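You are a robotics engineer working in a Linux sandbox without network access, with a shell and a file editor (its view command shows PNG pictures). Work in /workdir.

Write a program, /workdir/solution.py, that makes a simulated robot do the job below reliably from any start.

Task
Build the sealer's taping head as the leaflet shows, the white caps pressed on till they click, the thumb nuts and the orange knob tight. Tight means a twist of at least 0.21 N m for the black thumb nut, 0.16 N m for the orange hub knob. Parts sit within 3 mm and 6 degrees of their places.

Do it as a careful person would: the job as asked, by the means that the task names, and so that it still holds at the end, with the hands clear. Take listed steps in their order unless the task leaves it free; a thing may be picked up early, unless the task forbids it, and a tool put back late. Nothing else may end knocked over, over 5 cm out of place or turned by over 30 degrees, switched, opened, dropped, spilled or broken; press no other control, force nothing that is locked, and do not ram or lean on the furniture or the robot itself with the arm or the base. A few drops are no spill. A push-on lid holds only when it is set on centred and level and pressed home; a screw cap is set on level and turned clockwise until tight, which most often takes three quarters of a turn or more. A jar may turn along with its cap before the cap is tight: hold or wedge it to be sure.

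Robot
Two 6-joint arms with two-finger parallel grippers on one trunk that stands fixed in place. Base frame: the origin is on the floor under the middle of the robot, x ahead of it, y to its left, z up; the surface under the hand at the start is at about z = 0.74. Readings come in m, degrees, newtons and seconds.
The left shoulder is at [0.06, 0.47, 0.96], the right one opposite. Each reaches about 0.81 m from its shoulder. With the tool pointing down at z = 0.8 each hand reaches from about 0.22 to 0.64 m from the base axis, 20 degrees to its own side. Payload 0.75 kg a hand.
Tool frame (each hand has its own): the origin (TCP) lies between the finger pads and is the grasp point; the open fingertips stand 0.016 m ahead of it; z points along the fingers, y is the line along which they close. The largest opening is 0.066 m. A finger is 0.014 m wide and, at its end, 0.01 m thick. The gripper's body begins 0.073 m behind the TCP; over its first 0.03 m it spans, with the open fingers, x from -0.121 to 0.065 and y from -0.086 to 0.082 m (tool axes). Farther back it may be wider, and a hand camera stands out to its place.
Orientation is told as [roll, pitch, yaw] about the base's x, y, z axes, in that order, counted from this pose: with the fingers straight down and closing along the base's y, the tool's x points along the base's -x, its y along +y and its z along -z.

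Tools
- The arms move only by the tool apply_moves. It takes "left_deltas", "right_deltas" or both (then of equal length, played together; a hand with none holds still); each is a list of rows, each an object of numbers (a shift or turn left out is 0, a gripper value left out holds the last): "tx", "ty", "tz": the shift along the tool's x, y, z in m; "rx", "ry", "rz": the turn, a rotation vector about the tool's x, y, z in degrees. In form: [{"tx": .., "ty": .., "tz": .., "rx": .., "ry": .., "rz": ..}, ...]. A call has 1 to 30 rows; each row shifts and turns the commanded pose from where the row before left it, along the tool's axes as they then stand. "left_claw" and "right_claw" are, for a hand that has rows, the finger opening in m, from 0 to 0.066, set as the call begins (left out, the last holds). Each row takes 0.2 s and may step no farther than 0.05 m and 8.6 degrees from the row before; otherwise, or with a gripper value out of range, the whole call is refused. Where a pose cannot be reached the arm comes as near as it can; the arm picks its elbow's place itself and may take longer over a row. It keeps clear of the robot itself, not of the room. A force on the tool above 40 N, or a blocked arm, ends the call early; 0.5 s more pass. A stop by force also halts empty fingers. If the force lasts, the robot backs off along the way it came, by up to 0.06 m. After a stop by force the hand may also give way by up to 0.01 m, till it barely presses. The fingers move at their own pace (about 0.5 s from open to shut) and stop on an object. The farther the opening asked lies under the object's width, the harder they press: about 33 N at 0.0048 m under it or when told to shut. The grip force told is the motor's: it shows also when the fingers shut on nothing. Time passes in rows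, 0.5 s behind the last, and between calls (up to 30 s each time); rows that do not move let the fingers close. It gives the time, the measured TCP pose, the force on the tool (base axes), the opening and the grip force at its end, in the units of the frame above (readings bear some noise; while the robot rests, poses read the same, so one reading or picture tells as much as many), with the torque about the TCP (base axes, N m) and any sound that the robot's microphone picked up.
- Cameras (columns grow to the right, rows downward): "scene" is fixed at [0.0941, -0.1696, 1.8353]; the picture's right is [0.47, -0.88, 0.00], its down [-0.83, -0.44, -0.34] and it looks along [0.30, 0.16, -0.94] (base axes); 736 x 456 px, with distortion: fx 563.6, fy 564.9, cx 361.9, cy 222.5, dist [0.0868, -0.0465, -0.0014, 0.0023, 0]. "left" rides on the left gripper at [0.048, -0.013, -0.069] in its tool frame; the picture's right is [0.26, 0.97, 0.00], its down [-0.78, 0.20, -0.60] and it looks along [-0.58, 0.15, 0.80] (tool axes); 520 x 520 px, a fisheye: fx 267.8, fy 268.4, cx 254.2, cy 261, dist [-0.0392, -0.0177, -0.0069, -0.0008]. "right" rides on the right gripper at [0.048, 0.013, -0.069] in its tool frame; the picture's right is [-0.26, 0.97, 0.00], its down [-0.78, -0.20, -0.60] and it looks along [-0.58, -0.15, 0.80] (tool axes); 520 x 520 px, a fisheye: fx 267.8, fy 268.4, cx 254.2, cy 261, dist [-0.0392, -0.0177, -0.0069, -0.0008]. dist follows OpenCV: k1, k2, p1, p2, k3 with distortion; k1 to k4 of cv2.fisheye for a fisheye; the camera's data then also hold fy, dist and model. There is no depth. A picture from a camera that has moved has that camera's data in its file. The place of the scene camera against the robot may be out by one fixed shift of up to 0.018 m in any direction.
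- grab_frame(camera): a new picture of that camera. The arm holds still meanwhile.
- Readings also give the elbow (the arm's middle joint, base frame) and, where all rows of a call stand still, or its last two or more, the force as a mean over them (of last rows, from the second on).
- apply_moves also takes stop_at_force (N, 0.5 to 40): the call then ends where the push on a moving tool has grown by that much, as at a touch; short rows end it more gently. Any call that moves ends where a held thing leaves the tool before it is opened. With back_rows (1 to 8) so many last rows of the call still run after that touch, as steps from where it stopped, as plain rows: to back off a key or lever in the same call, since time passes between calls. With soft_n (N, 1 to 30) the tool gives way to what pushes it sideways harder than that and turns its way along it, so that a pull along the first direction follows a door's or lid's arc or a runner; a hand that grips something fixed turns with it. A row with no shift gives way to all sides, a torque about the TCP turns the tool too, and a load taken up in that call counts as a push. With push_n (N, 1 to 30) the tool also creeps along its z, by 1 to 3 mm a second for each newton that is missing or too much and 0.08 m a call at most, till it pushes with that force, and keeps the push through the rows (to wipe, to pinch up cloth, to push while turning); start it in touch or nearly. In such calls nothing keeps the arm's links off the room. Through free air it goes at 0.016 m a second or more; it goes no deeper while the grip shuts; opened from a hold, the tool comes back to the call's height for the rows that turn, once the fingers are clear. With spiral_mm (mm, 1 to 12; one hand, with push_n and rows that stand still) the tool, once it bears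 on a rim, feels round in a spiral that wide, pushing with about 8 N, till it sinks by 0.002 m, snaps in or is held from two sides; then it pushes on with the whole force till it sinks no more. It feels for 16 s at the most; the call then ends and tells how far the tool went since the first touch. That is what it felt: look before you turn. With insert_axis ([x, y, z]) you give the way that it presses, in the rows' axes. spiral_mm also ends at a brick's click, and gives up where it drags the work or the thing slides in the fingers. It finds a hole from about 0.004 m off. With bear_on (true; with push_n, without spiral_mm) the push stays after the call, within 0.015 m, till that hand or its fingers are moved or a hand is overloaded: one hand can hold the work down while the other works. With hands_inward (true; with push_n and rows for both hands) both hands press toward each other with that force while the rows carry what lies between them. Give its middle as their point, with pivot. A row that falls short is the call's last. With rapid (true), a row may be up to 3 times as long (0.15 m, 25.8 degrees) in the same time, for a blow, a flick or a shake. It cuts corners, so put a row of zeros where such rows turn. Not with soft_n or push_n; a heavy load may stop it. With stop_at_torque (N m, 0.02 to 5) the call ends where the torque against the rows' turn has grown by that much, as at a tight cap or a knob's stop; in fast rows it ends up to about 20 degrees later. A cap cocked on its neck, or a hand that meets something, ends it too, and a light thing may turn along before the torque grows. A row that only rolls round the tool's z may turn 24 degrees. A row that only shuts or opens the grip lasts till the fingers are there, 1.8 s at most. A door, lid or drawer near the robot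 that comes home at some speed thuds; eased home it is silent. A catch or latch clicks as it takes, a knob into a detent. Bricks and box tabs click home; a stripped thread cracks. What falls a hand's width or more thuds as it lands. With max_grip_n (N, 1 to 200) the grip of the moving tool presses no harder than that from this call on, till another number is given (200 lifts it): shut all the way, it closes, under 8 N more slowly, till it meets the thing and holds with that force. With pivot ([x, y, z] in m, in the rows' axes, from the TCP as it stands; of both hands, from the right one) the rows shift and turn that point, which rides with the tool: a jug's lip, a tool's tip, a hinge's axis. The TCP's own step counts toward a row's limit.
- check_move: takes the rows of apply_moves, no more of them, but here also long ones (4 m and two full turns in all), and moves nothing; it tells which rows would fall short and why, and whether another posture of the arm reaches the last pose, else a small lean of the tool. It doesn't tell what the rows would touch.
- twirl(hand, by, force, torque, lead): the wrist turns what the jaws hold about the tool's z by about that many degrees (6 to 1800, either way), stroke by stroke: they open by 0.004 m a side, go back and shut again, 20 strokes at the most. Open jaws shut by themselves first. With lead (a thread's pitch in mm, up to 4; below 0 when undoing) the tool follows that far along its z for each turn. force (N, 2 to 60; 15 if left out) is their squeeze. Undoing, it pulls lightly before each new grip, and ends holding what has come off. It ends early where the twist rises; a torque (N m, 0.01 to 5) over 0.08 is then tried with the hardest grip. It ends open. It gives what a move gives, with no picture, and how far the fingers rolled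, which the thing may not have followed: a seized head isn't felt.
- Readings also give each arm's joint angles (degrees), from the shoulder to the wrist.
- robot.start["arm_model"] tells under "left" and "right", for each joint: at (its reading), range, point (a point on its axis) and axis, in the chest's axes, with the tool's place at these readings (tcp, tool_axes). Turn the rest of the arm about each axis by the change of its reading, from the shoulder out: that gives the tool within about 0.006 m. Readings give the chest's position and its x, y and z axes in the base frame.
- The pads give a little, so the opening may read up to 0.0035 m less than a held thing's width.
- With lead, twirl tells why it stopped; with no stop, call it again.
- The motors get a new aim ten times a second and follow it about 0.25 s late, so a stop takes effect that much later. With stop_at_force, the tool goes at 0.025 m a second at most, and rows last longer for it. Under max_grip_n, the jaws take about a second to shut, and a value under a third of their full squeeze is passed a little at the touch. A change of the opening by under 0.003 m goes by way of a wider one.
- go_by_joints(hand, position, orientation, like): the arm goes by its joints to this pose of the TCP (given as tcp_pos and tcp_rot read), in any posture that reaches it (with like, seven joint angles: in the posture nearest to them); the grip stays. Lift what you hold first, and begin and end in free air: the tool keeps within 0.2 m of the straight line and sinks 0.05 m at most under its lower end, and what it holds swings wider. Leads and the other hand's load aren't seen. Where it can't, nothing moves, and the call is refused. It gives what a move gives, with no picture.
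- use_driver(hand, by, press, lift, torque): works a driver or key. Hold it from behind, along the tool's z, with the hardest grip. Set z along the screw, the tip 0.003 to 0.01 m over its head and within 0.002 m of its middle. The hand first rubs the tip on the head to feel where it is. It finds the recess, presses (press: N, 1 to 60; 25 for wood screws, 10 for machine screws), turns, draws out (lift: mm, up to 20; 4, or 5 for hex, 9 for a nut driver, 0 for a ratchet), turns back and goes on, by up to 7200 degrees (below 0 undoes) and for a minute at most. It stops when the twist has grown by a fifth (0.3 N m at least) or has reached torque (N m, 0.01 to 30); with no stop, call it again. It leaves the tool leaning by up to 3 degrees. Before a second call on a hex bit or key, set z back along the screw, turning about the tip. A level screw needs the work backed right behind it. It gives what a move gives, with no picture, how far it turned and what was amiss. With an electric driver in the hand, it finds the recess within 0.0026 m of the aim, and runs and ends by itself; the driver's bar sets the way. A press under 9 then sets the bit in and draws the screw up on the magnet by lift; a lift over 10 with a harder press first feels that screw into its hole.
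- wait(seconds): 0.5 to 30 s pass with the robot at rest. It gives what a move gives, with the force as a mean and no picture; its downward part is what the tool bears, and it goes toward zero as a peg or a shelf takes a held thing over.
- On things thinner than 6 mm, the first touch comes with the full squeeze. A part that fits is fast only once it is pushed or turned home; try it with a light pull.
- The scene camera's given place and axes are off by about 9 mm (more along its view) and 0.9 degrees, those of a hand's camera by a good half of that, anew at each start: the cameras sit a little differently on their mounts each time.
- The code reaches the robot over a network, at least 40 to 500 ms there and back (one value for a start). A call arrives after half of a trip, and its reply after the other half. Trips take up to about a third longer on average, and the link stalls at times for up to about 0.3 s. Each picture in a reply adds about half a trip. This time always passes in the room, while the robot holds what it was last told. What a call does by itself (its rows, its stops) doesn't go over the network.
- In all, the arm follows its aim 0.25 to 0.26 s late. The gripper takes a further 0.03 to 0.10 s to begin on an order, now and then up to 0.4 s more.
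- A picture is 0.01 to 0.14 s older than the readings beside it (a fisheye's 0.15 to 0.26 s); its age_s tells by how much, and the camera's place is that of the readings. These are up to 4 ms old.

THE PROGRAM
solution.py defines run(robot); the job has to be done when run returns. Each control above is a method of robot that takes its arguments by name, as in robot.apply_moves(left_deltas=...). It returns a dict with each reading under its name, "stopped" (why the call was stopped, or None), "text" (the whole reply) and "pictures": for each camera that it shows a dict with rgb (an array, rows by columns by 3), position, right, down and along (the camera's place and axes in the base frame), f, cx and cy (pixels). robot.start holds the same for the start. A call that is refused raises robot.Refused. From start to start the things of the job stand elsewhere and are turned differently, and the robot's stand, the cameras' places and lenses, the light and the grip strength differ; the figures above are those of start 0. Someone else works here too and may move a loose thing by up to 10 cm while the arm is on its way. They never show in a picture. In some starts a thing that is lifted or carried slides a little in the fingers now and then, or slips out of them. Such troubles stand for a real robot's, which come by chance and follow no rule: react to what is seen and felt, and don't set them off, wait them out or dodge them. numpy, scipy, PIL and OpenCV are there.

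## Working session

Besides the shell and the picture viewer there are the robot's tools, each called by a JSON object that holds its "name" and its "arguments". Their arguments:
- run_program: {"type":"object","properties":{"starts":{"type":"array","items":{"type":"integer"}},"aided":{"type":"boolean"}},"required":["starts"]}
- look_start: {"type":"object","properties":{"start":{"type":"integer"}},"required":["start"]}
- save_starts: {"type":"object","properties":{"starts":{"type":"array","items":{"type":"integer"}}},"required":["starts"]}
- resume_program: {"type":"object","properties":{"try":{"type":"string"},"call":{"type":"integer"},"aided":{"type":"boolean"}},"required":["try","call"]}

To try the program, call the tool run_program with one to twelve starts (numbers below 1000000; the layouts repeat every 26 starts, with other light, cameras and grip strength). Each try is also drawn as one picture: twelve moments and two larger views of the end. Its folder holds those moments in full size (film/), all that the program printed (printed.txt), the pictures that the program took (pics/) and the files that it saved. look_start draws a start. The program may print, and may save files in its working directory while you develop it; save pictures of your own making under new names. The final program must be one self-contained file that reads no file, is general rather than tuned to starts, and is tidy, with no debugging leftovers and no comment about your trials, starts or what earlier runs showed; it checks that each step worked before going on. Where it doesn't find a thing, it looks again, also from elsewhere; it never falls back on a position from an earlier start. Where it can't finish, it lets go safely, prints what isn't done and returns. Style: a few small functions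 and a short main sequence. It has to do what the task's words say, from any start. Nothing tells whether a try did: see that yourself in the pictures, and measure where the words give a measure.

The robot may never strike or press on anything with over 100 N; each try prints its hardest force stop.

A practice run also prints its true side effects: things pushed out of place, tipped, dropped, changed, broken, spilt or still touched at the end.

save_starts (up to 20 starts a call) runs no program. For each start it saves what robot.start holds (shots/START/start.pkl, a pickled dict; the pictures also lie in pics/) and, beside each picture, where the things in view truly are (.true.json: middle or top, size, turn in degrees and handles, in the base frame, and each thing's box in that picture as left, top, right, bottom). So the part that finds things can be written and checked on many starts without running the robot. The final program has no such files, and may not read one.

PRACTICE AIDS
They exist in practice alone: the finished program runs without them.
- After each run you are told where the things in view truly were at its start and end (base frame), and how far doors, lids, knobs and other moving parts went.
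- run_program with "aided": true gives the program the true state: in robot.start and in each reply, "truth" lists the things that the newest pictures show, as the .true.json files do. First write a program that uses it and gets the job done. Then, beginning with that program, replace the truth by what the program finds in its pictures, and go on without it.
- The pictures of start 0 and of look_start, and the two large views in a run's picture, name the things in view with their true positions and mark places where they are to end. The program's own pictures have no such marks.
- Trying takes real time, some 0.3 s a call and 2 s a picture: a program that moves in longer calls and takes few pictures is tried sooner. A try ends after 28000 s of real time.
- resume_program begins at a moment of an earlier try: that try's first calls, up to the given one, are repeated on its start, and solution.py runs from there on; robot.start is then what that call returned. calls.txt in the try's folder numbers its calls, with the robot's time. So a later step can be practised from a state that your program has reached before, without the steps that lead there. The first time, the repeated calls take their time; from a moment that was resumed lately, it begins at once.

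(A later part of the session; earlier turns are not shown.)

```bash
cd /workdir; cat src/e_kinematics.py src/f_find.py
```

```text
# ---------------------------------------------------------------- the arms' geometry

SHOULDER = {'left': np.array((60., 470, 960)), 'right': np.array((60., -470, 960))}
UPPER_ARM, FOREARM, HAND = np.array((60., 0, 300)), 300, 199.8
DOWN = np.diag((-1., 1, -1))


def poses(places, rots):
    places, rots = np.asarray(places), np.asarray(rots)
    T = np.zeros(np.broadcast_shapes(places.shape[:-1], rots.shape[:-2]) + (4, 4))
    T[..., :3, :3], T[..., :3, 3], T[..., 3, 3] = rots, places, 1
    return T


def about(axis, degrees):
    """Turns about one of the axes 0, 1, 2, for any array of angles."""
    angle, i, j = np.radians(degrees), (axis + 1) % 3, (axis + 2) % 3
    rots = np.zeros(np.shape(angle) + (3, 3))
    rots[..., axis, axis], rots[..., i, i], rots[..., j, j] = 1, np.cos(angle), np.cos(angle)
    rots[..., j, i], rots[..., i, j] = np.sin(angle), -np.sin(angle)
    return rots


def links_of(side, q):
    """The places and axes of the six joints, and the tool's pose."""
    rot, axes = np.eye(3), []
    for k, axis in enumerate((2, 1, 1, 2, 1, 2)):
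        rot = rot @ about(axis, q[..., k])
        axes.append(rot[..., axis])
        if k == 1:
            elbow = SHOULDER[side] + rot @ UPPER_ARM
    wrist = elbow + FOREARM * axes[3]
    places = np.stack(np.broadcast_arrays(SHOULDER[side], SHOULDER[side], elbow, wrist, wrist, wrist), -2)
    return places, np.stack(axes, -2), poses(wrist + HAND * axes[5], rot)


def tool_of(side, q):
    return links_of(side, q)[2]


def joints_of(side, T):
    """The joint angles for tool poses, elbow up."""
    wrist = T[..., :3, 3] - HAND * T[..., :3, 2] - SHOULDER[side]
    upper, crank = length(UPPER_ARM), np.arctan2(UPPER_ARM[0], UPPER_ARM[2])
    bend = np.arccos(np.clip((length(wrist) ** 2 - upper ** 2 - FOREARM ** 2) / (2 * upper * FOREARM), -1, 1))
    lean = np.arctan2(length(wrist[..., :2]), wrist[..., 2])
    lean = lean - np.arctan2(FOREARM * np.sin(bend), upper + FOREARM * np.cos(bend))
    waist = np.arctan2(wrist[..., 1], wrist[..., 0])
    M = np.swapaxes(about(2, np.degrees(waist)) @ about(1, np.degrees(lean + bend)), -1, -2) @ T[..., :3, :3]
    return np.degrees(np.stack([waist, lean - crank, bend + crank, np.arctan2(M[..., 1, 2], M[..., 0, 2]),
                                np.arccos(np.clip(M[..., 2, 2], -1, 1)), np.arctan2(M[..., 2, 1], -M[..., 2, 0])], -1))


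class Model:
    """How an arm's true geometry differs from its readings, learnt from pictures of the base plate.

    The 18 errors are the joints' offsets, the base's shift and turn, and the camera's shift and turn."""
    SPREAD = np.diag((.3, .4, .3, 2.5, 2, 2.2, 1.5, 1.2, 1, .2, .35, .15, .6, .6, .6, .3, .3, .06))
    SPREAD[(0, 7, 6), (3, 3, 4)] = -.78, -2, 6.6

    def __init__(self, side, mount):
        self.side, self.first_mount, self.errors, self.sightings = side, mount, np.zeros(18), []

    @property
    def base(self):
        return pose(SHOULDER[self.side] + self.errors[6:9], spin(self.errors[9:12])) @ pose(-SHOULDER[self.side])

    @property
    def mount(self):
        return self.first_mount @ pose(self.errors[12:15], spin(self.errors[15:]))

    def tool(self, q):
        return self.base @ tool_of(self.side, q + self.errors[:6])

    def joints(self, T):
        return joints_of(self.side, inv(self.base) @ T) - self.errors[:6]

    def add_sighting(self, q, camera_on_plate, information):
        doubt = np.linalg.inv(information) + np.diag(np.repeat((.3, .05), 3) ** 2)
        self.sightings.append((q, camera_on_plate, np.linalg.cholesky(np.linalg.inv(doubt)).T))

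    def misfit(self, scaled_errors, plate_pose):
        self.errors = self.SPREAD @ scaled_errors
        q, cameras, weights = map(np.array, zip(*self.sightings))
        seen, expected = plate_pose @ cameras, self.tool(q) @ self.mount
        miss = np.c_[(seen - expected)[:, :3, 3], spin_of(seen[:, :3, :3] @ np.swapaxes(expected[:, :3, :3], 1, 2))]
        miss = np.einsum('nij,nj->ni', weights, miss)
        return np.r_[scaled_errors, (miss / (1 + length(miss)[:, None] ** 2 / 25) ** .25).ravel()]


def calibrate(models, plate, plate_known=True):
    """Fits the arms' errors, and the plate's place unless that is known, to all sightings."""
    start = plate.T

    def misfit(x):
        plate.T = start if plate_known else start @ pose((*10 * x[:2], 0), turn('z', x[2]))
        return np.concatenate([x[:3] / 20] + [model.misfit(part, plate.T)
                                              for model, part in zip(models, x[3:].reshape(-1, 18))])

    first = np.concatenate([np.zeros(3)] + [np.linalg.solve(Model.SPREAD, model.errors) for model in models])
    misfit(least_squares(misfit, first, method='lm', max_nfev=8 * len(first), ftol=1e-4).x)


# ---------------------------------------------------------------- finding things

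def plate_guesses(view):
    """Poses at which a yellow slab of the plate's size might lie on the table."""
    points = grid(np.arange(100, 750, 8), np.arange(-450, 450, 8), [TABLE + 16])[:, :, 0]
    pixels = view.pixels(points)
    yellow = (COLOURS['yellow'][view.at(view.code, pixels)] - .35) * view.at(view.clear, pixels)
    for yaw in (0, -12, 12, -24, 24):
        local = grid(np.arange(-160, 161, 8), np.arange(-160, 161, 8)) @ turn('z', yaw)[:2, :2]
        score = cv2.filter2D(yellow.astype(np.float32), -1, (abs(local) < (55, 150)).all(-1).astype(np.float32))
        score[(abs(points[..., :2] - (430, 0)) > (160, 220)).any(-1)] = 0
        yield pose(points.reshape(-1, 3)[score.argmax()] - (0, 0, 16), turn('z', yaw))


def first_sight_of_plate(view):
    """The plate as this view, whose pose is only roughly known, puts it; the view's pose is corrected to match."""
    start, best = view.T, (0, None, view.T)
    for guess in plate_guesses(view):
        view.T, plate = start, Thing('plate', guess)
        fit_things([plate], [view], [], (20, 20, 6, 2, 2, 6), 40)
        fit_things([plate], [view], [], (10, 10, 6, 2, 2, 3), 20)
        level = pose((*plate.T[:2, 3], TABLE), turn('z', spin_of(plate.T[:3, :3])[2]))
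        best = max(best, (support([plate], [view], [])[0], level, level @ inv(plate.T) @ start), key=lambda b: b[0])
    view.T = best[2]
    return Thing('plate', best[1]) if best[0] > .3 else None


UPRIGHT, LYING, UPTURNED = (turn('y', angle) for angle in (0, 90, 180))
CYLINDER = [(UPRIGHT, [0]), (LYING, range(0, 180, 12))]
ONE_SIDED = [(UPRIGHT, [0]), (UPTURNED, [0]), (LYING, range(0, 360, 20))]
ANY_YAW = [(UPRIGHT, range(0, 360, 4))]
# For each kind: how many there are, and the ways it can rest with the yaws at which each looks different.
STOCK = {
    'board': (1, ANY_YAW), 'leaflet': (1, [(turn('y', -62), range(-30, 31, 2))]), 'cover': (1, ANY_YAW),
    'roll': (1, [(UPRIGHT, [0])]), 'hub': (1, [(UPRIGHT, range(0, 120, 10))]),
    'black arm': (1, ANY_YAW), 'blue arm': (1, ANY_YAW),
    'link': (1, [(UPRIGHT, range(0, 180, 2))]), 'rack': (1, []),
    'red roller': (1, CYLINDER), 'black roller': (1, CYLINDER), 'brass roller': (1, CYLINDER), 
    'knob': (1, [(UPRIGHT, range(0, 60, 10)), (UPTURNED, range(0, 60, 10)), (LYING, range(0, 360, 20))]),
    'white roller': (2, CYLINDER), 'nut': (3, ONE_SIDED), 'cap': (2, ONE_SIDED), 'tube': (3, CYLINDER)}
FURNITURE = ('plate', 'board', 'leaflet', 'rack')
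LEVELS = np.array((TABLE, TABLE + 10, TABLE + 16))


class Volume:
    """For each cell of a box and each colour, the share of the views that see this colour there."""
    CELL, LOW, HIGH = 3, np.array((190, -790, TABLE + 2)), np.array((860, 790, TABLE + 80))
    CHANNELS = ['green', 'brass', 'red', 'orange', 'blue', 'wood', 'brown', 'black', 'white', 'grey']
    ALIKE = {'yellow': ['brass'], 'steel': ['grey', 'white'], 'grey': ['grey', 'white'], 'white': ['white', 'grey'],
             'bush': ['white', 'grey'], 'core': ['wood'], 'ruddy': ['red', 'orange'], 'hole': []}

    def __init__(self, views, on_table=None):
        self.cells = grid(*(np.arange(a, b, self.CELL) for a, b in zip(self.LOW, self.HIGH)))
        self.shares = np.zeros(self.cells.shape[:3] + (len(self.CHANNELS),), np.uint8)
        self.unseen = np.zeros(self.cells.shape[:3], np.uint8)
        table = np.stack([COLOURS[c] * 255 for c in self.CHANNELS], 1).astype(np.uint8)
        for k in range(0, len(self.cells), 16):
            cells = self.cells[k:k + 16]
            total, weights = np.zeros(self.shares[k:k + 16].shape, np.float32), np.zeros(cells.shape[:3], np.float32)
            for view in views:
                near = (length(cells[:, :, 0] - view.eye) < 480) & (view.at(view.clear, view.pixels(cells[:, :, 0])) > 0)
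                pixels = view.pixels(cells[near])
                weight = view.at(view.clear, pixels) * np.float32(300 / length(cells[near] - view.eye)) ** 2
                weights[near] += weight
                total[near] += table[view.at(view.code, pixels)] * weight[..., None]
            self.shares[k:k + 16] = total / (weights[..., None] + .2)
            self.unseen[k:k + 16] = 255 * .2 / (weights + .2)
        if on_table is None:
            green = cv2.erode(np.uint8(self.shares[:, :, 0, 0] > 150), np.ones((5, 5)))
            on_table = cv2.dilate(cv2.fillConvexPoly(0 * green, cv2.convexHull(cv2.findNonZero(green)), 1), np.ones((3, 3)))
        self.on_table, self.open = on_table, self.shares * cv2.dilate(on_table, np.ones((9, 9)))[..., None, None]

    def holds(self, thing):
        """Whether the thing is over the table."""
        cell = np.clip((thing.centre - self.LOW)[:2] / self.CELL, 0, np.array(self.on_table.shape) - 1).astype(int)
        return thing.kind == 'leaflet' or self.on_table[tuple(cell)]

    def channels(self, colour):
        return [self.CHANNELS.index(c) for c in self.ALIKE.get(colour, [colour])]

    def explain(self, thing):
        """Takes a thing's own colours out of the cells above and below it."""
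        if thing.kind == 'leaflet':
            local = put(inv(thing.T), self.cells[:, :, 0])
            self.open[(abs(local[..., 1]) < 225) & (local[..., 2] < 15)] = 0
        for solid, frame in zip(thing.shape.solids, thing.shape.frames):
            ring = outline(solid._replace(r=solid.r + 3), 2)[0]
            points = put(thing.T @ frame, [(*p, z) for p in ring for z in (solid.z0, solid.z1)])
            hull = cv2.convexHull(np.rint((points - self.LOW)[:, 1::-1] / self.CELL).astype(np.int32))
            under = cv2.fillConvexPoly(0 * self.on_table, hull, 1) > 0
            haze = points[:, 2].max() + (20 if 'grey' in self.ALIKE.get(solid.colour, '') else 200)
            for channel in self.channels(solid.colour):
                self.open[under, :int((haze - self.LOW[2]) / self.CELL), channel] = 0

    def guesses(self, kind, rest, yaws, count):
        """Scores and poses at which the colours inside a thing of this kind fit and those round it do not."""
        shape, found = SHAPES[kind], []
        channel = self.channels(shape.solids[0].colour)[0]
        fresh, seen = np.pad(self.open[..., channel], 1), np.pad(self.shares[..., channel] + self.unseen, 1, 'edge')

        def share(volume, cells, offsets):
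            index = np.clip(cells[:, None] + np.rint(offsets / self.CELL).astype(int) + 1, 1, np.array(volume.shape) - 1)
            return volume[index[..., 0], index[..., 1], index[..., 2]].mean(1) / 255

        lowest = (shape.rims[:, :3] @ rest[2]).min()
        inside, outside = shape.probes(rest)
        first = inside[inside[:, 2].argmax()]
        anchors = np.argwhere(self.open[..., channel] > 110)
        feet = self.LOW[2] + self.CELL * anchors[:, 2] - first[2] + lowest
        anchors = anchors[abs(feet[:, None] - LEVELS[:1 if kind in FURNITURE else 3]).min(1) <= 1.5]
        for yaw in yaws:
            rot, cells = turn('z', yaw), anchors
            for probes, keep in ((8, 300 + 6000 // len(yaws)), (80, 20 + 1000 // len(yaws))):
                score = share(fresh, cells, (inside[:probes] - first) @ rot.T)
                score -= .8 * share(seen, cells, (outside[:probes] - first) @ rot.T)
                best = np.argsort(-score)[:keep]
                cells, score = cells[best], score[best]
            found += zip(score, poses(self.LOW + self.CELL * cells - rot @ first, rot @ rest))
        found = sorted((f for f in found if f[0] > .15), key=lambda f: -f[0])
        places = np.array([T for _, T in found]).reshape(-1, 4, 4)
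        centres, axes = places[:, :3] @ (*shape.centre, 1), places[:, :3, 0 if shape.radius > 55 else 2]
        left, chosen = np.arange(len(found)), []
        while len(left) and len(chosen) < count:
            chosen.append(left[0])
            left = left[(length(centres[left] - centres[left[0]]) > 12) | (axes[left] @ axes[left[0]] < .7)]
        return [found[k] for k in chosen]


def views_of(thing, views, count=5):
    """The views that show the thing largest."""
    points = put(thing.T, thing.shape.rims[::4, :3])
    worth = [view.at(view.clear, view.pixels(points)).mean() / length(thing.centre - view.eye) ** 2 for view in views]
    return [views[k] for k in np.argsort(worth)[::-1][:count] if worth[k] > 0] or views[:1]


def settle(thing, views, scene):
    """Fits a thing freely, and takes it to rest level on a known surface if that fits the views about as well."""
    lean = min(10, 500 / thing.shape.radius)
    fit_things([thing], views, scene, (5, 5, 5, lean, lean, 8), 10 if thing.shape.radius < 70 else 20)
    free, thing.support, thing.level = thing.T, support([thing], views, scene)[0], False
    axis = free[:3, 2]
    level = np.array((0, 0, np.sign(axis[2]))) if abs(axis[2]) > .7 else unit(axis * (1, 1, 0))
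    T = pose(thing.centre, spin(np.degrees(np.cross(axis, level))) @ free[:3, :3]) @ pose(-thing.shape.centre)
    drop = LEVELS - put(T, thing.shape.rims[:, :3])[:, 2].min()
    if abs(drop).min() < 4 and axis @ level > .96 and thing.support > .15:
        thing.T = pose((0, 0, drop[abs(drop).argmin()])) @ T
        fit_things([thing], views, scene, (2, 2, .5, .1, .1, 3), 3)
        flat = support([thing], views, scene)[0]
        thing.level = flat > .88 * thing.support
        thing.T, thing.support = (thing.T, flat) if thing.level else (free, thing.support)


def intrudes(thing, others):
    """Whether the thing reaches into the table or into one of the others."""
    points = put(thing.T, thing.shape.skin[::len(thing.shape.skin) // 150])
    return points[:, 2].min() < TABLE - 2.5 - thing.shape.radius / 30 or any(
        np.mean(other.shape.distance(put(inv(other.T), points)) < -2) > .06
        or (other.kind == thing.kind and length(other.centre - thing.centre) < 12) for other in others)


def rack_guesses(views, scene):
    """The rack is mostly hidden by the cover, but the link lies across its rails."""
    places = [pose((*put(link.T, (x, y, 0))[:2], TABLE), turn('z', spin_of(link.T[:3, :3])[2] + yaw))
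              for link in scene if link.kind == 'link'
              for x in (-10, 0, 10) for y in range(-80, 81, 20) for yaw in (-6, 0, 6)]
    racks = [Thing('rack', T) for T in places]
    return sorted(racks, key=lambda rack: -support([rack], views_of(rack, views, 3), scene, 6)[0])[:6]


def find(kind, count, volume, views, scene):
    """The things of this kind, up to count of them, that the views bear out."""
    queue, tried, found = list(enumerate(rack_guesses(views, scene))) if kind == 'rack' else [], [], []
    for rest in STOCK[kind][1]:
        things = [(score, Thing(kind, T)) for score, T in volume.guesses(kind, *rest, 60 if kind == 'tube' else 6 * count)]
        by_edges = sorted(things, key=lambda entry: -support([entry[1]], views_of(entry[1], views, 3), [], 4)[0])
        things = dict.fromkeys(thing for pair in zip(things, by_edges) for _, thing in pair)
        queue += zip(range(8 * count), things)
    for rank, thing in sorted(queue, key=lambda entry: entry[0]):
        if rank > 2 * count and sum(thing.support > (.3 if kind in ('board', 'leaflet') else .42) for thing in found) == count:
            break
        seen_in = views_of(thing, views, 5 if thing.shape.radius < 100 else 8)
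        settle(thing, seen_in, scene)
        shifts = (0, -7, 7) if .2 < thing.support < .42 and abs(thing.T[2, 2]) < .3 and kind != 'leaflet' else (0,)
        for shift in shifts[1:]:
            tried.append(Thing(kind, thing.T @ pose((0, 0, shift))))
            settle(tried[-1], seen_in, scene)
        tried = [t for t in tried + [thing] if t.support > .22]
        found = []
        for thing in sorted(tried, key=lambda t: -t.support):
            if len(found) < count and volume.holds(thing) and not intrudes(thing, scene + found):
                found.append(thing)
    return found


def take_stock(views, scene, on_table=None):
    """Adds to the scene all that it lacks and the views show; gives the map of the table top."""
    volume = Volume(views, on_table)
    for thing in scene:
        volume.explain(thing)
    for kind, (count, _) in STOCK.items():
        count -= sum(thing.kind == kind for thing in scene)
        for thing in find(kind, count, volume, views, scene) if count else ():
            scene.append(thing)
            volume.explain(thing)
    return volume.on_table
```

```bash
cd /workdir; cat src/g_plan.py src/h_arm.py
```

```text
# ---------------------------------------------------------------- planning

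def raised(T, height):
    return pose((0, 0, height)) @ T


def box(x, y, z, step):
    """Points on the faces of a box with these ranges."""
    points = grid(*(np.linspace(a, b, int(np.ceil((b - a) / step)) + 1) for a, b in (x, y, z))).reshape(-1, 3)
    return points[((points == points.min(0)) | (points == points.max(0))).any(1)]


BODY = np.vstack([box((-30, 25), (-80, 80), (-110, -73), 13), box((-121, -30), (-26, 26), (-130, -85), 14),
                  box((25, 65), (-24, 24), (-84, -64), 11), box((-33, 33), (-33, 33), (-230, -110), 22)])
FINGER_HULL = np.vstack([
    box((np.interp(z, (-54, -35, 0, 16), (-26, -19, -7, -6)), np.interp(z, (-54, -35, 0, 16), (28, 19, 12, 9))),
        (0, np.interp(z, (-54, -35, 0), (27, 23, 10))), (z, z), 5.1 if z > -20 else 9)
    for z in (16.3, 11, 5, -1, -8, -16, -25, -35, -48, -62)])


def finger_points(gap):
    return np.vstack(both_fingers(FINGER_HULL, gap))


class Terrain:
    """Height maps of the things on the table, widened by several margins."""
    CELL, LOW, SIZE = 2, (60, -900), (470, 900)

    def __init__(self, things):
        self.heights = self.drawn(things)
        self.for_fingers = self.widened(self.heights, (2, 1), (4, 2), (6, 2))
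        self.for_body = self.widened(self.heights, (6, 3), (10, 7), (16, 15))

    def cells(self, points):
        row, column = (np.clip((points[..., k] - self.LOW[k]) / self.CELL, 0, self.SIZE[k] - 1).astype(np.int32) for k in (0, 1))
        return row * self.SIZE[1] + column

    def drawn(self, things):
        heights = np.full(self.SIZE, TABLE, np.float32)
        for thing in things:
            points = put(thing.T, thing.shape.skin).astype(np.float32)
            np.maximum.at(heights.ravel(), self.cells(points), points[:, 2])
        return heights

    def widened(self, heights, *margins):
        discs = (cv2.getStructuringElement(cv2.MORPH_ELLIPSE, (2 * wide // self.CELL + 1,) * 2) for wide, _ in margins)
        return [cv2.dilate(heights, disc) + high for disc, (_, high) in zip(discs, margins)]

    def depths(self, tools, points, *maps):
        """For each stack of maps, each tool pose and each map, how deep the tool's points reach into it."""
        tools = tools.astype(np.float32)
        points = tools[:, :3, :3] @ points.T.astype(np.float32) + tools[:, :3, 3:]
        cells = self.cells(np.swapaxes(points, 1, 2))
        return [np.stack([(layer.take(cells) - points[:, 2]).max(1) for layer in stack], 1) for stack in maps]

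    def squeeze(self, maps, itself, tools, points):
        """A cost for each tool pose: none if it keeps the widest margin, infinite if not even the narrowest."""
        depth = np.maximum(*self.depths(tools, points, maps, [itself]))
        return np.array((np.inf, 1, .3, 0))[(depth <= 0).sum(1)]

    def lift(self, tools, points):
        """How far each tool pose has to rise for its points to pass well over everything."""
        return self.depths(tools, points, self.for_body[-1:])[0][:, 0]


# How a kind is held: its width, the places (x, y, z) with how far ahead of the TCP each lies and a cost, the turns
# of the hand about the thing's axis, its greatest slant to that axis, and whether it may be put down at any yaw.
Hold = namedtuple('Hold', 'width places spins slant round')
ALL_ROUND, PAD_X, SIDE_ROOM = range(0, 360, 15), 2, np.array((3.5, 6, 9))


def cylinder_hold(width, top):
    return Hold(width, [(0, 0, top - down, ahead, cost) for down, ahead, cost in (
        (18, 0, 0), (10, 0, .15), (2, 0, .5), (14, 6, .3), (14, 10, .5), (14, 13, .8), (5, 11, 1.2))], ALL_ROUND, 80, True)


def head_hold(width, middle):
    return Hold(width, [(0, 0, middle + up, ahead, cost) for up, ahead, cost in (
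        (0, 6, 0), (0, 9, .15), (0, 12, .5), (2, 12, .8), (-2, 12, .8), (2, 14, 1.3), (-2, 14, 1.3))], ALL_ROUND, 180, True)


ARM_HOLD = Hold(21.8, [(0, 0, 46, 0, 0), (0, 0, 38, 0, .3)], ALL_ROUND, 60, False)
HOLDS = {
    'black arm': ARM_HOLD, 'blue arm': ARM_HOLD,
    'link': Hold(17.8, [(x, 0, 4.4, ahead, abs(x) / 60 + ahead / 20) for x in range(-50, 51, 10) for ahead in (5, 9, 12)],
                 (0, 180), 50, False),
    'cover': Hold(21.8, [(10, 0, 24, 0, 0), (10, 0, 24, 4, .3)], ALL_ROUND, 50, False),
    'roll': Hold(24, [(0, side * 46, z, 0, cost) for side in (1, -1) for z, cost in ((38, 0), (43, .3), (47, .8))],
                 ALL_ROUND, 50, True),
    'hub': Hold(21.8, [(0, 0, 56, 8, 0), (0, 0, 56, 11, .3)], ALL_ROUND, 60, True),
    'red roller': cylinder_hold(48, 50), 'black roller': cylinder_hold(48, 50), 'brass roller': cylinder_hold(27.6, 53),
    'white roller': cylinder_hold(23.8, 54), 'tube': cylinder_hold(15.8, 60),
    'knob': head_hold(35.2, 13), 'nut': head_hold(27.2, 11), 'cap': head_hold(17.8, 6.5)}


SCREWS = ('nut', 'knob')


def grasps_of(kind):
    """Tool poses in the thing's frame, and their costs, by way of holding and by spin."""
    hold, ways = HOLDS[kind], []
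    spins = np.array(hold.spins)
    awkward = {'knob': 3 * (spins % 60 != 30)}.get(kind, 1.5 * ('arm' in kind) * abs(np.cos(np.radians(spins))) ** 2)
    spins = poses((0, 0, 0), about(2, spins))
    for *place, ahead, cost in hold.places:
        for slant in range(-hold.slant, hold.slant + 1, 5):
            tool = pose((0, 0, 0), turn('y', -slant) @ DOWN) @ pose((-PAD_X * (kind not in SCREWS), 0, -ahead))
            ways.append((spins @ pose(place) @ tool if hold.round else pose(place) @ spins @ tool, cost + awkward))
    return tuple(map(np.array, zip(*ways)))


LIMITS = np.array([(-120, 120), (-90, 69), (34, 170), (-110, 110), (12, 120), (-168, 168)])


def strain(q):
    """A cost for each posture that grows near the joints' limits and is infinite beyond them."""
    room = np.minimum(q - LIMITS[:, 0], LIMITS[:, 1] - q)
    return np.where(room.min(-1) < 0, np.inf, .7 * (ramp(room, 18, 0) ** 2).sum(-1))


def grasp_costs(arms, terrain, thing, tools, lift, side_room, wanted=True):
    """For each arm and tool pose round the thing, the cost of coming down to it, and how wide to open."""
    tilt, skew = np.degrees(np.arccos(np.clip(-tools[..., 2, 2], -1, 1))), abs(tools[..., 2, 1])
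    cost = np.where((tilt < 85) & (skew < .3) & wanted, (tilt / 45) ** 2 + 3 * skew, np.inf)
    cost, opening = np.broadcast_to(cost, (len(arms), *tilt.shape)).copy(), np.zeros(tilt.shape)
    for arm, costs in zip(arms, cost):
        for height, weight in ((0, 1), (lift, .25)):
            possible = np.isfinite(costs)
            costs[possible] += weight * strain(arm.model.joints(raised(tools[possible], height)))
    itself, gaps = terrain.drawn([thing]), HOLDS[thing.kind].width + 2 * side_room
    possible = np.isfinite(cost).any(0)
    cost[:, possible] += terrain.squeeze(terrain.for_body, itself + 3, tools[possible], BODY)
    possible = np.isfinite(cost).any(0)
    fingers = [terrain.squeeze(terrain.for_fingers, itself, tools[possible], finger_points(gap)) for gap in gaps]
    fingers = np.maximum.accumulate(fingers) + (gaps[-1] - gaps[:, None]) / 18
    cost[:, possible] += fingers.min(0)
    opening[possible] = gaps[fingers.argmin(0)]
    return cost, opening


def resting(kind, spot, rot):
    """The pose, turned by rot, in which a thing touches the table at the spot."""
    shape = SHAPES[kind]
    return pose((*spot - (rot @ shape.centre)[:2], TABLE - (shape.rims[:, :3] @ rot[2]).min()), rot)


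def free_spots(terrain, on_table, room):
    """Places on the table, well apart, with room round them and near both arms."""
    cells = grid(*(np.arange(n) * Terrain.CELL + low for n, low in zip(Terrain.SIZE, Terrain.LOW)))
    index = np.clip((cells - Volume.LOW[:2]) / Volume.CELL, 0, np.array(on_table.shape) - 1).astype(int)
    bare, on_table = np.uint8(terrain.heights < TABLE + 1), on_table[index[..., 0], index[..., 1]]
    free, edge = (Terrain.CELL * cv2.distanceTransform(mask, cv2.DIST_L2, 3) for mask in (bare, on_table))
    far, spots = np.maximum(*(length(cells - shoulder[:2]) for shoulder in SHOULDER.values())), []
    for spacing, weight, least in ((70, 4, 8), (40, 1, 5)):
        worth = np.where((free > room + least) & (edge > room + 25), weight * np.minimum(free - room, 45) - far, -np.inf)
        for _ in range(6):
            spots += [cells.reshape(-1, 2)[worth.argmax()]] * int(np.isfinite(worth.max()))
            worth[length(cells - cells.reshape(-1, 2)[worth.argmax()]) < spacing] = -np.inf
    return spots


def equivalents(thing):
    """The poses that describe the thing as it lies; those of a round thing have their y axis level."""
    T, centre = thing.T, pose(thing.shape.centre)
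    if HOLDS[thing.kind].round and abs(T[2, 2]) < .95 and thing.kind != 'knob':
        T = T @ pose(rot=turn('z', np.degrees(np.arctan2(T[2, 1], T[2, 0]))))
    flip = turn('z', 180) if thing.kind == 'link' else UPTURNED if STOCK[thing.kind][1] is CYLINDER else None
    return [T] if flip is None else [T, T @ centre @ pose(rot=flip) @ inv(centre)]


def sweeps(cost):
    """For grasp costs by spin, how many degrees the hand can turn clockwise from each spin."""
    free = np.cumprod([np.roll(np.isfinite(cost), k, -1) for k in range(17)], 0)
    return ALL_ROUND.step * free[1:].sum(0)


# One pick and place: the thing's pose as picked, the tool's pose in its frame, and its pose as put down.
Move = namedtuple('Move', 'cost arm thing source grasp opening target final')


def plan_move(arms, terrain, spots, thing, goal, entry, shuffle=0):
    """The first move of the cheapest way to bring the thing to the goal, by way of one of the spots where need be.

    Entry is how far the thing slides down a post there; it may be let go a little before it is down."""
    kind, hold = thing.kind, HOLDS[thing.kind]
    grasps, hold_costs = grasps_of(kind)
    hold_costs = hold_costs + shuffle * np.random.random(hold_costs.shape)

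    def taking(T, wanted=True):
        cost, opening = grasp_costs(arms, terrain, Thing(kind, T), T @ grasps, 30, SIDE_ROOM, wanted)
        return cost + hold_costs, opening

    def leaving(T, lift, extra, wanted=True, screwing=False):
        cost = grasp_costs(arms, terrain, Thing(kind, T), T @ grasps, lift, SIDE_ROOM[:1], wanted)[0] + extra
        if screwing:
            cost += np.where(sweeps(cost) < 45, np.inf, 180 / np.maximum(sweeps(cost), 45) - .75)
        return (cost.min(2, keepdims=True), cost.argmin(2)) if hold.round else (cost, None)

    def cheapest(source, cost, opening, target, final, onward, spins):
        arm, way, k = index = np.unravel_index(np.argmin(cost + onward), cost.shape)
        yaw = 0 if spins is None else hold.spins[spins[arm, way]] - hold.spins[k]
        return Move((cost + onward)[index], arms[arm], thing, source, grasps[way, k], opening[way, k],
                    target @ pose(rot=turn('z', yaw)), final)

    def best():
        return min((cheapest(*source, *end) for source in sources for end in ends), key=lambda move: move.cost)

    sources, screwing = [(T, *taking(T)) for T in equivalents(thing)], entry > 0 and kind in SCREWS
    at_hand = np.isfinite([source[1] for source in sources]).any((0, 3) if hold.round else 0)
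    at_hand = at_hand[..., None] if hold.round else at_hand
    ends = [(raised(goal, drop), True, *leaving(raised(goal, drop), entry + 25 - drop, drop / 12, screwing=screwing))
            for drop in (0, 12, 24) if drop <= max(entry - 15, 0)]
    *_, last = levels = stopovers(thing)
    for stops in levels:
        onward = np.min([end[2] for end in ends], 0)
        if best().cost < max(onward.min() + 2.5, 4) < np.inf:
            break
        for spot in spots:
            for rest, ways in stops:
                remainder = (taking(resting(kind, spot, rest), np.isfinite(onward))[0] + onward).min() + 2
                for rot, drop, cost in ways if np.isfinite(remainder) else ():
                    target = raised(resting(kind, spot, rot), drop)
                    ends.append((target, False, *leaving(target, 20, remainder + cost, at_hand | (stops is not last))))
    return best()


def stopovers(thing):
    """Ways to put a thing down and take it anew; later lists lead to earlier ones.

    Each is its turn at rest, with the turns and heights at which it may be let go for that and their costs."""
    yaws = [turn('z', yaw) for yaw in range(0, 360, 30)]
    if not HOLDS[thing.kind].round:
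        return [[(yaw, [(yaw, 0, 0)]) for yaw in yaws]]
    stops = [[(UPRIGHT, [(UPRIGHT, 0, 0)])]]
    if HOLDS[thing.kind].slant == 180 and thing.T[2, 2] < .9:
        stops.append([(UPRIGHT, [(yaw @ turn('y', 20), 2, 1) for yaw in yaws])])
        stops.append([(yaw @ LYING, [(yaw @ turn('y', 100), 1, 0), (yaw @ turn('y', 107), 3, 1)]) for yaw in yaws])
    return stops


# ---------------------------------------------------------------- moving an arm

class Mishap(Exception):
    """A step went wrong and has to be done over."""


class Unfinished(Exception):
    """The job cannot be carried on."""


def friction(side, q):
    """By how much each joint comes to rest beyond its aim after moving up (first row) and after moving down."""
    places, _, tool = links_of(side, q)
    wrist, tip = (length((p - SHOULDER[side])[:2]) / 100 for p in (places[3], tool[:3, 3]))
    return np.array([(-.14, .21 * wrist - .7, -.1, -.2, -.12, -.2), (.14, .25 * wrist + .32 * tip - .23, .68, .2, .33, .2)])


def within_reach(side, T):
    """The pose, drawn level toward the shoulder if the arm is too short for it."""
    wrist = put(T, (0, 0, -HAND)) - SHOULDER[side]
    excess = length(wrist[:2]) - np.sqrt(595 ** 2 - wrist[2] ** 2)
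    return pose((*-max(excess, 0) * unit(wrist[:2]), 0)) @ T


def between(a, b, step):
    """Poses on the straight way from a to b, at most step mm or step / 5 degrees apart."""
    shift, twist = (b - a)[:3, 3], spin_of(b[:3, :3] @ a[:3, :3].T)
    parts = np.linspace(0, 1, int(max(length(shift), 5 * length(twist)) / step) + 2)[1:, None]
    return poses(a[:3, 3] + parts * shift, spin(parts * twist) @ a[:3, :3])


class Arm:
    """An arm with its hand and camera. It is told true poses and makes up for its errors and its joints' friction."""
    LEAST_STEP = np.array((.03, .12, .05, .05, .05, .05))

    def __init__(self, robot, side, readings):
        self.robot, self.side, self.readings = robot, side, readings
        view = View(robot.start['pictures'][side])
        self.gain, self.told_mount = view.gain, inv(self.read) @ view.T
        self.model, self.fix = Model(side, true_mount(view, self.told_mount, self.gap)), np.eye(4)
        self.held, self.grip, self.bias, self.landing = None, None, np.zeros((2, 6)), None
        self.home = pose((300, 560 * np.sign(SHOULDER[side][1]), 1020), DOWN)
        self.call('go_by_joints', hand=side, position=list(self.home[:3, 3] / 1000), orientation=[0, 0, 0])
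        self.aim = joints_of(side, self.home)

    @property
    def read(self):
        return pose(1000 * np.array(self.readings[self.side + '_tcp_pos']),
                    turn('xyz', self.readings[self.side + '_tcp_rot']) @ DOWN)

    @property
    def gap(self):
        return 1000 * self.readings[self.side + '_finger_gap']

    @property
    def q(self):
        return joints_of(self.side, self.read)

    @property
    def tool(self):
        return self.fix @ self.model.tool(self.q)

    def joints(self, T):
        return self.model.joints(inv(self.fix) @ T)

    def call(self, name, **arguments):
        try:
            self.readings.update(getattr(self.robot, name)(**arguments))
        except self.robot.Refused as refusal:
            raise Mishap(f'the robot refused a move: {refusal}') from refusal

    def look(self):
        self.call('grab_frame', camera=self.side)
        view = View(self.readings['pictures'][self.side], self.gain)
        self.gain, view.q = view.gain, joints_of(self.side, view.T @ inv(self.told_mount))
        view.T = self.fix @ self.model.tool(view.q) @ self.model.mount
        blank_hand(view, view.T @ inv(self.model.mount), self.gap)
        return view

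    def check_grip(self, view):
        """Measures how the held thing sits between the fingers."""
        thing, tool = self.held, view.T @ inv(self.model.mount)
        thing.T, pads = tool @ self.grip, tool @ pose((PAD_X, 0, 8))
        slips = [pose((x, 0, z), turn('y', angle)) for x, z in ((0, 0), (3, 0), (-3, 0), (0, 4), (0, 9)) for angle in (0, 6, -6, 14, -14)]
        blank_hand(view, tool, self.gap, only_front=True)
        thing.support = search_fit([thing], [view], [], (1.5, .5, 1.5, 1, 3, 2), pads, slips[1:])
        blank_hand(view, tool, self.gap)
        self.grip = inv(tool) @ thing.T

    def send(self, aims, still, gap=None, **options):
        """Has the motors aim at one set of joint angles after the other; tells whether they got to the end."""
        rows, claw = [], {} if gap is None else {self.side + '_claw': float(np.clip(gap, 0, 66)) / 1000}
        for aim in aims:
            last, path = tool_of(self.side, self.aim), between(*tool_of(self.side, np.array((self.aim, aim))), 41)
            for T in path:
                step, last, self.aim = inv(last) @ T, T, aim
                rows.append(dict(zip(('tx', 'ty', 'tz', 'rx', 'ry', 'rz'), (*step[:3, 3] / 1000, *spin_of(step[:3, :3])))))
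        rows += [{}] * still
        for first in range(0, len(rows), 30):
            self.call('apply_moves', **{self.side + '_deltas': rows[first:first + 30]}, **claw, **options)
            if self.readings['stopped']:
                self.aim = self.q - friction(self.side, self.q).mean(0)
                return False
        return True

    def follow(self, path, free=True, still=3, **options):
        """Goes through the poses. In free air it learns from where it ends; in touch it tells whether it got there."""
        last, aims, way = self.q, [self.aim], np.full(6, -1)
        postures = self.joints(np.array(path))
        if postures[:, 2].min() < 26:
            raise Mishap('a place is out of reach')
        for q in postures:
            moves = abs(q - last) > self.LEAST_STEP
            lag, way = np.where(q > last, *friction(self.side, q) + self.bias), np.where(moves, q < last, way)
            if moves[1] and abs(last - lag - aims[-1])[1] > 1:
                aims.append(np.where(np.arange(6) == 1, last - lag, aims[-1]))
            aims.append(np.where(moves, q - lag, aims[-1]))
            last = np.where(moves, q, last)
        arrived = self.send(aims[1:], still, **options)
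        self.landing = way, self.q - last
        if free and not arrived:
            raise Mishap(self.readings['stopped'])
        if free and still:
            self.learn()
        return arrived

    def learn(self):
        """Takes how the last move landed to heart: a small miss is friction, a large one an error in the aim."""
        way, miss = self.landing
        lost = abs(miss) > 1
        self.bias += .6 * (way == np.arange(2)[:, None]) * miss * ~lost
        self.aim, self.bias = self.aim + self.bias.mean(0) + miss * lost, self.bias - self.bias.mean(0)

    def slide(self, T, step=12, **options):
        return self.follow(between(self.tool, T, step), **options)

    def rise(self, height):
        self.slide(within_reach(self.side, raised(self.tool, height)))

    def descend(self, T):
        """Comes down to a pose in short, slow moves; tells whether the way was free."""
        for stage in between(self.tool, T, 14):
            if not self.slide(stage, 5, free=False, still=2) or (self.tool - stage)[2, 3] > 3.5:
                return False
            self.learn()
        return True

    def settle(self, T, tolerance, point=(0, 0, 0), tries=3):
        """Corrects the pose till a point that rides with the tool is within the tolerance, sideways."""
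        for _ in range(tries):
            miss, twist = put(self.tool, point) - put(T, point), spin_of(self.tool[:3, :3] @ T[:3, :3].T)
            if length(miss * (1, 1, .4)) < tolerance and length(twist) < .3 + tolerance / 2:
                break
            self.slide(T)

    def press(self, force, rows=2, **options):
        """Pushes straight down with a force."""
        down = -(self.tool[2, :3])
        if self.send([], rows, push_n=force, insert_axis=[float(v) for v in down], **options):
            self.aim = self.q

    def outline(self, gap):
        """The points of the hand and of what it holds, in tool axes."""
        held = [put(self.grip, self.held.shape.skin[::7])] if self.held else []
        return np.vstack([BODY, finger_points(gap), finger_points(self.gap), *held])

    def travel(self, T, terrain, gap=None):
        """Goes to a pose: straight up, over all that stands in the way, and straight down."""
        start, end = self.tool, within_reach(self.side, T)
        ends = self.joints(np.array((start, end)))
        path = self.fix @ self.model.tool(np.linspace(*ends, 60))
        height = (path[:, 2, 3] + terrain.lift(path, self.outline(gap or self.gap))).max()
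        path[:, 2, 3] = np.maximum(path[:, 2, 3], height)
        corners = [start, *(within_reach(self.side, P) for P in path), end]
        across, strides = [corners[1]], 0
        for a, b in zip(corners[1:-2], corners[2:-1]):
            strides += max(length((b - a)[:3, 3]) / 30, length(spin_of(b[:3, :3] @ a[:3, :3].T)) / 6)
            if strides > .8 or b is corners[-2]:
                across, strides = across + [b], 0
        up, down = ([within_reach(self.side, P) for P in between(raised(E, top[2, 3] - E[2, 3]), E, 18)]
                    for E, top in ((start, path[0]), (end, path[-1])))
        if gap is not None and len(up) > 1:
            self.follow([*up[-2::-1], across[0]], still=0)
            up = []
        self.follow([*up[-2::-1], across[0], *across, across[-1], *down], still=5, gap=gap)

    def set_gap(self, gap, **options):
        self.send([], 2, gap, **options)
```

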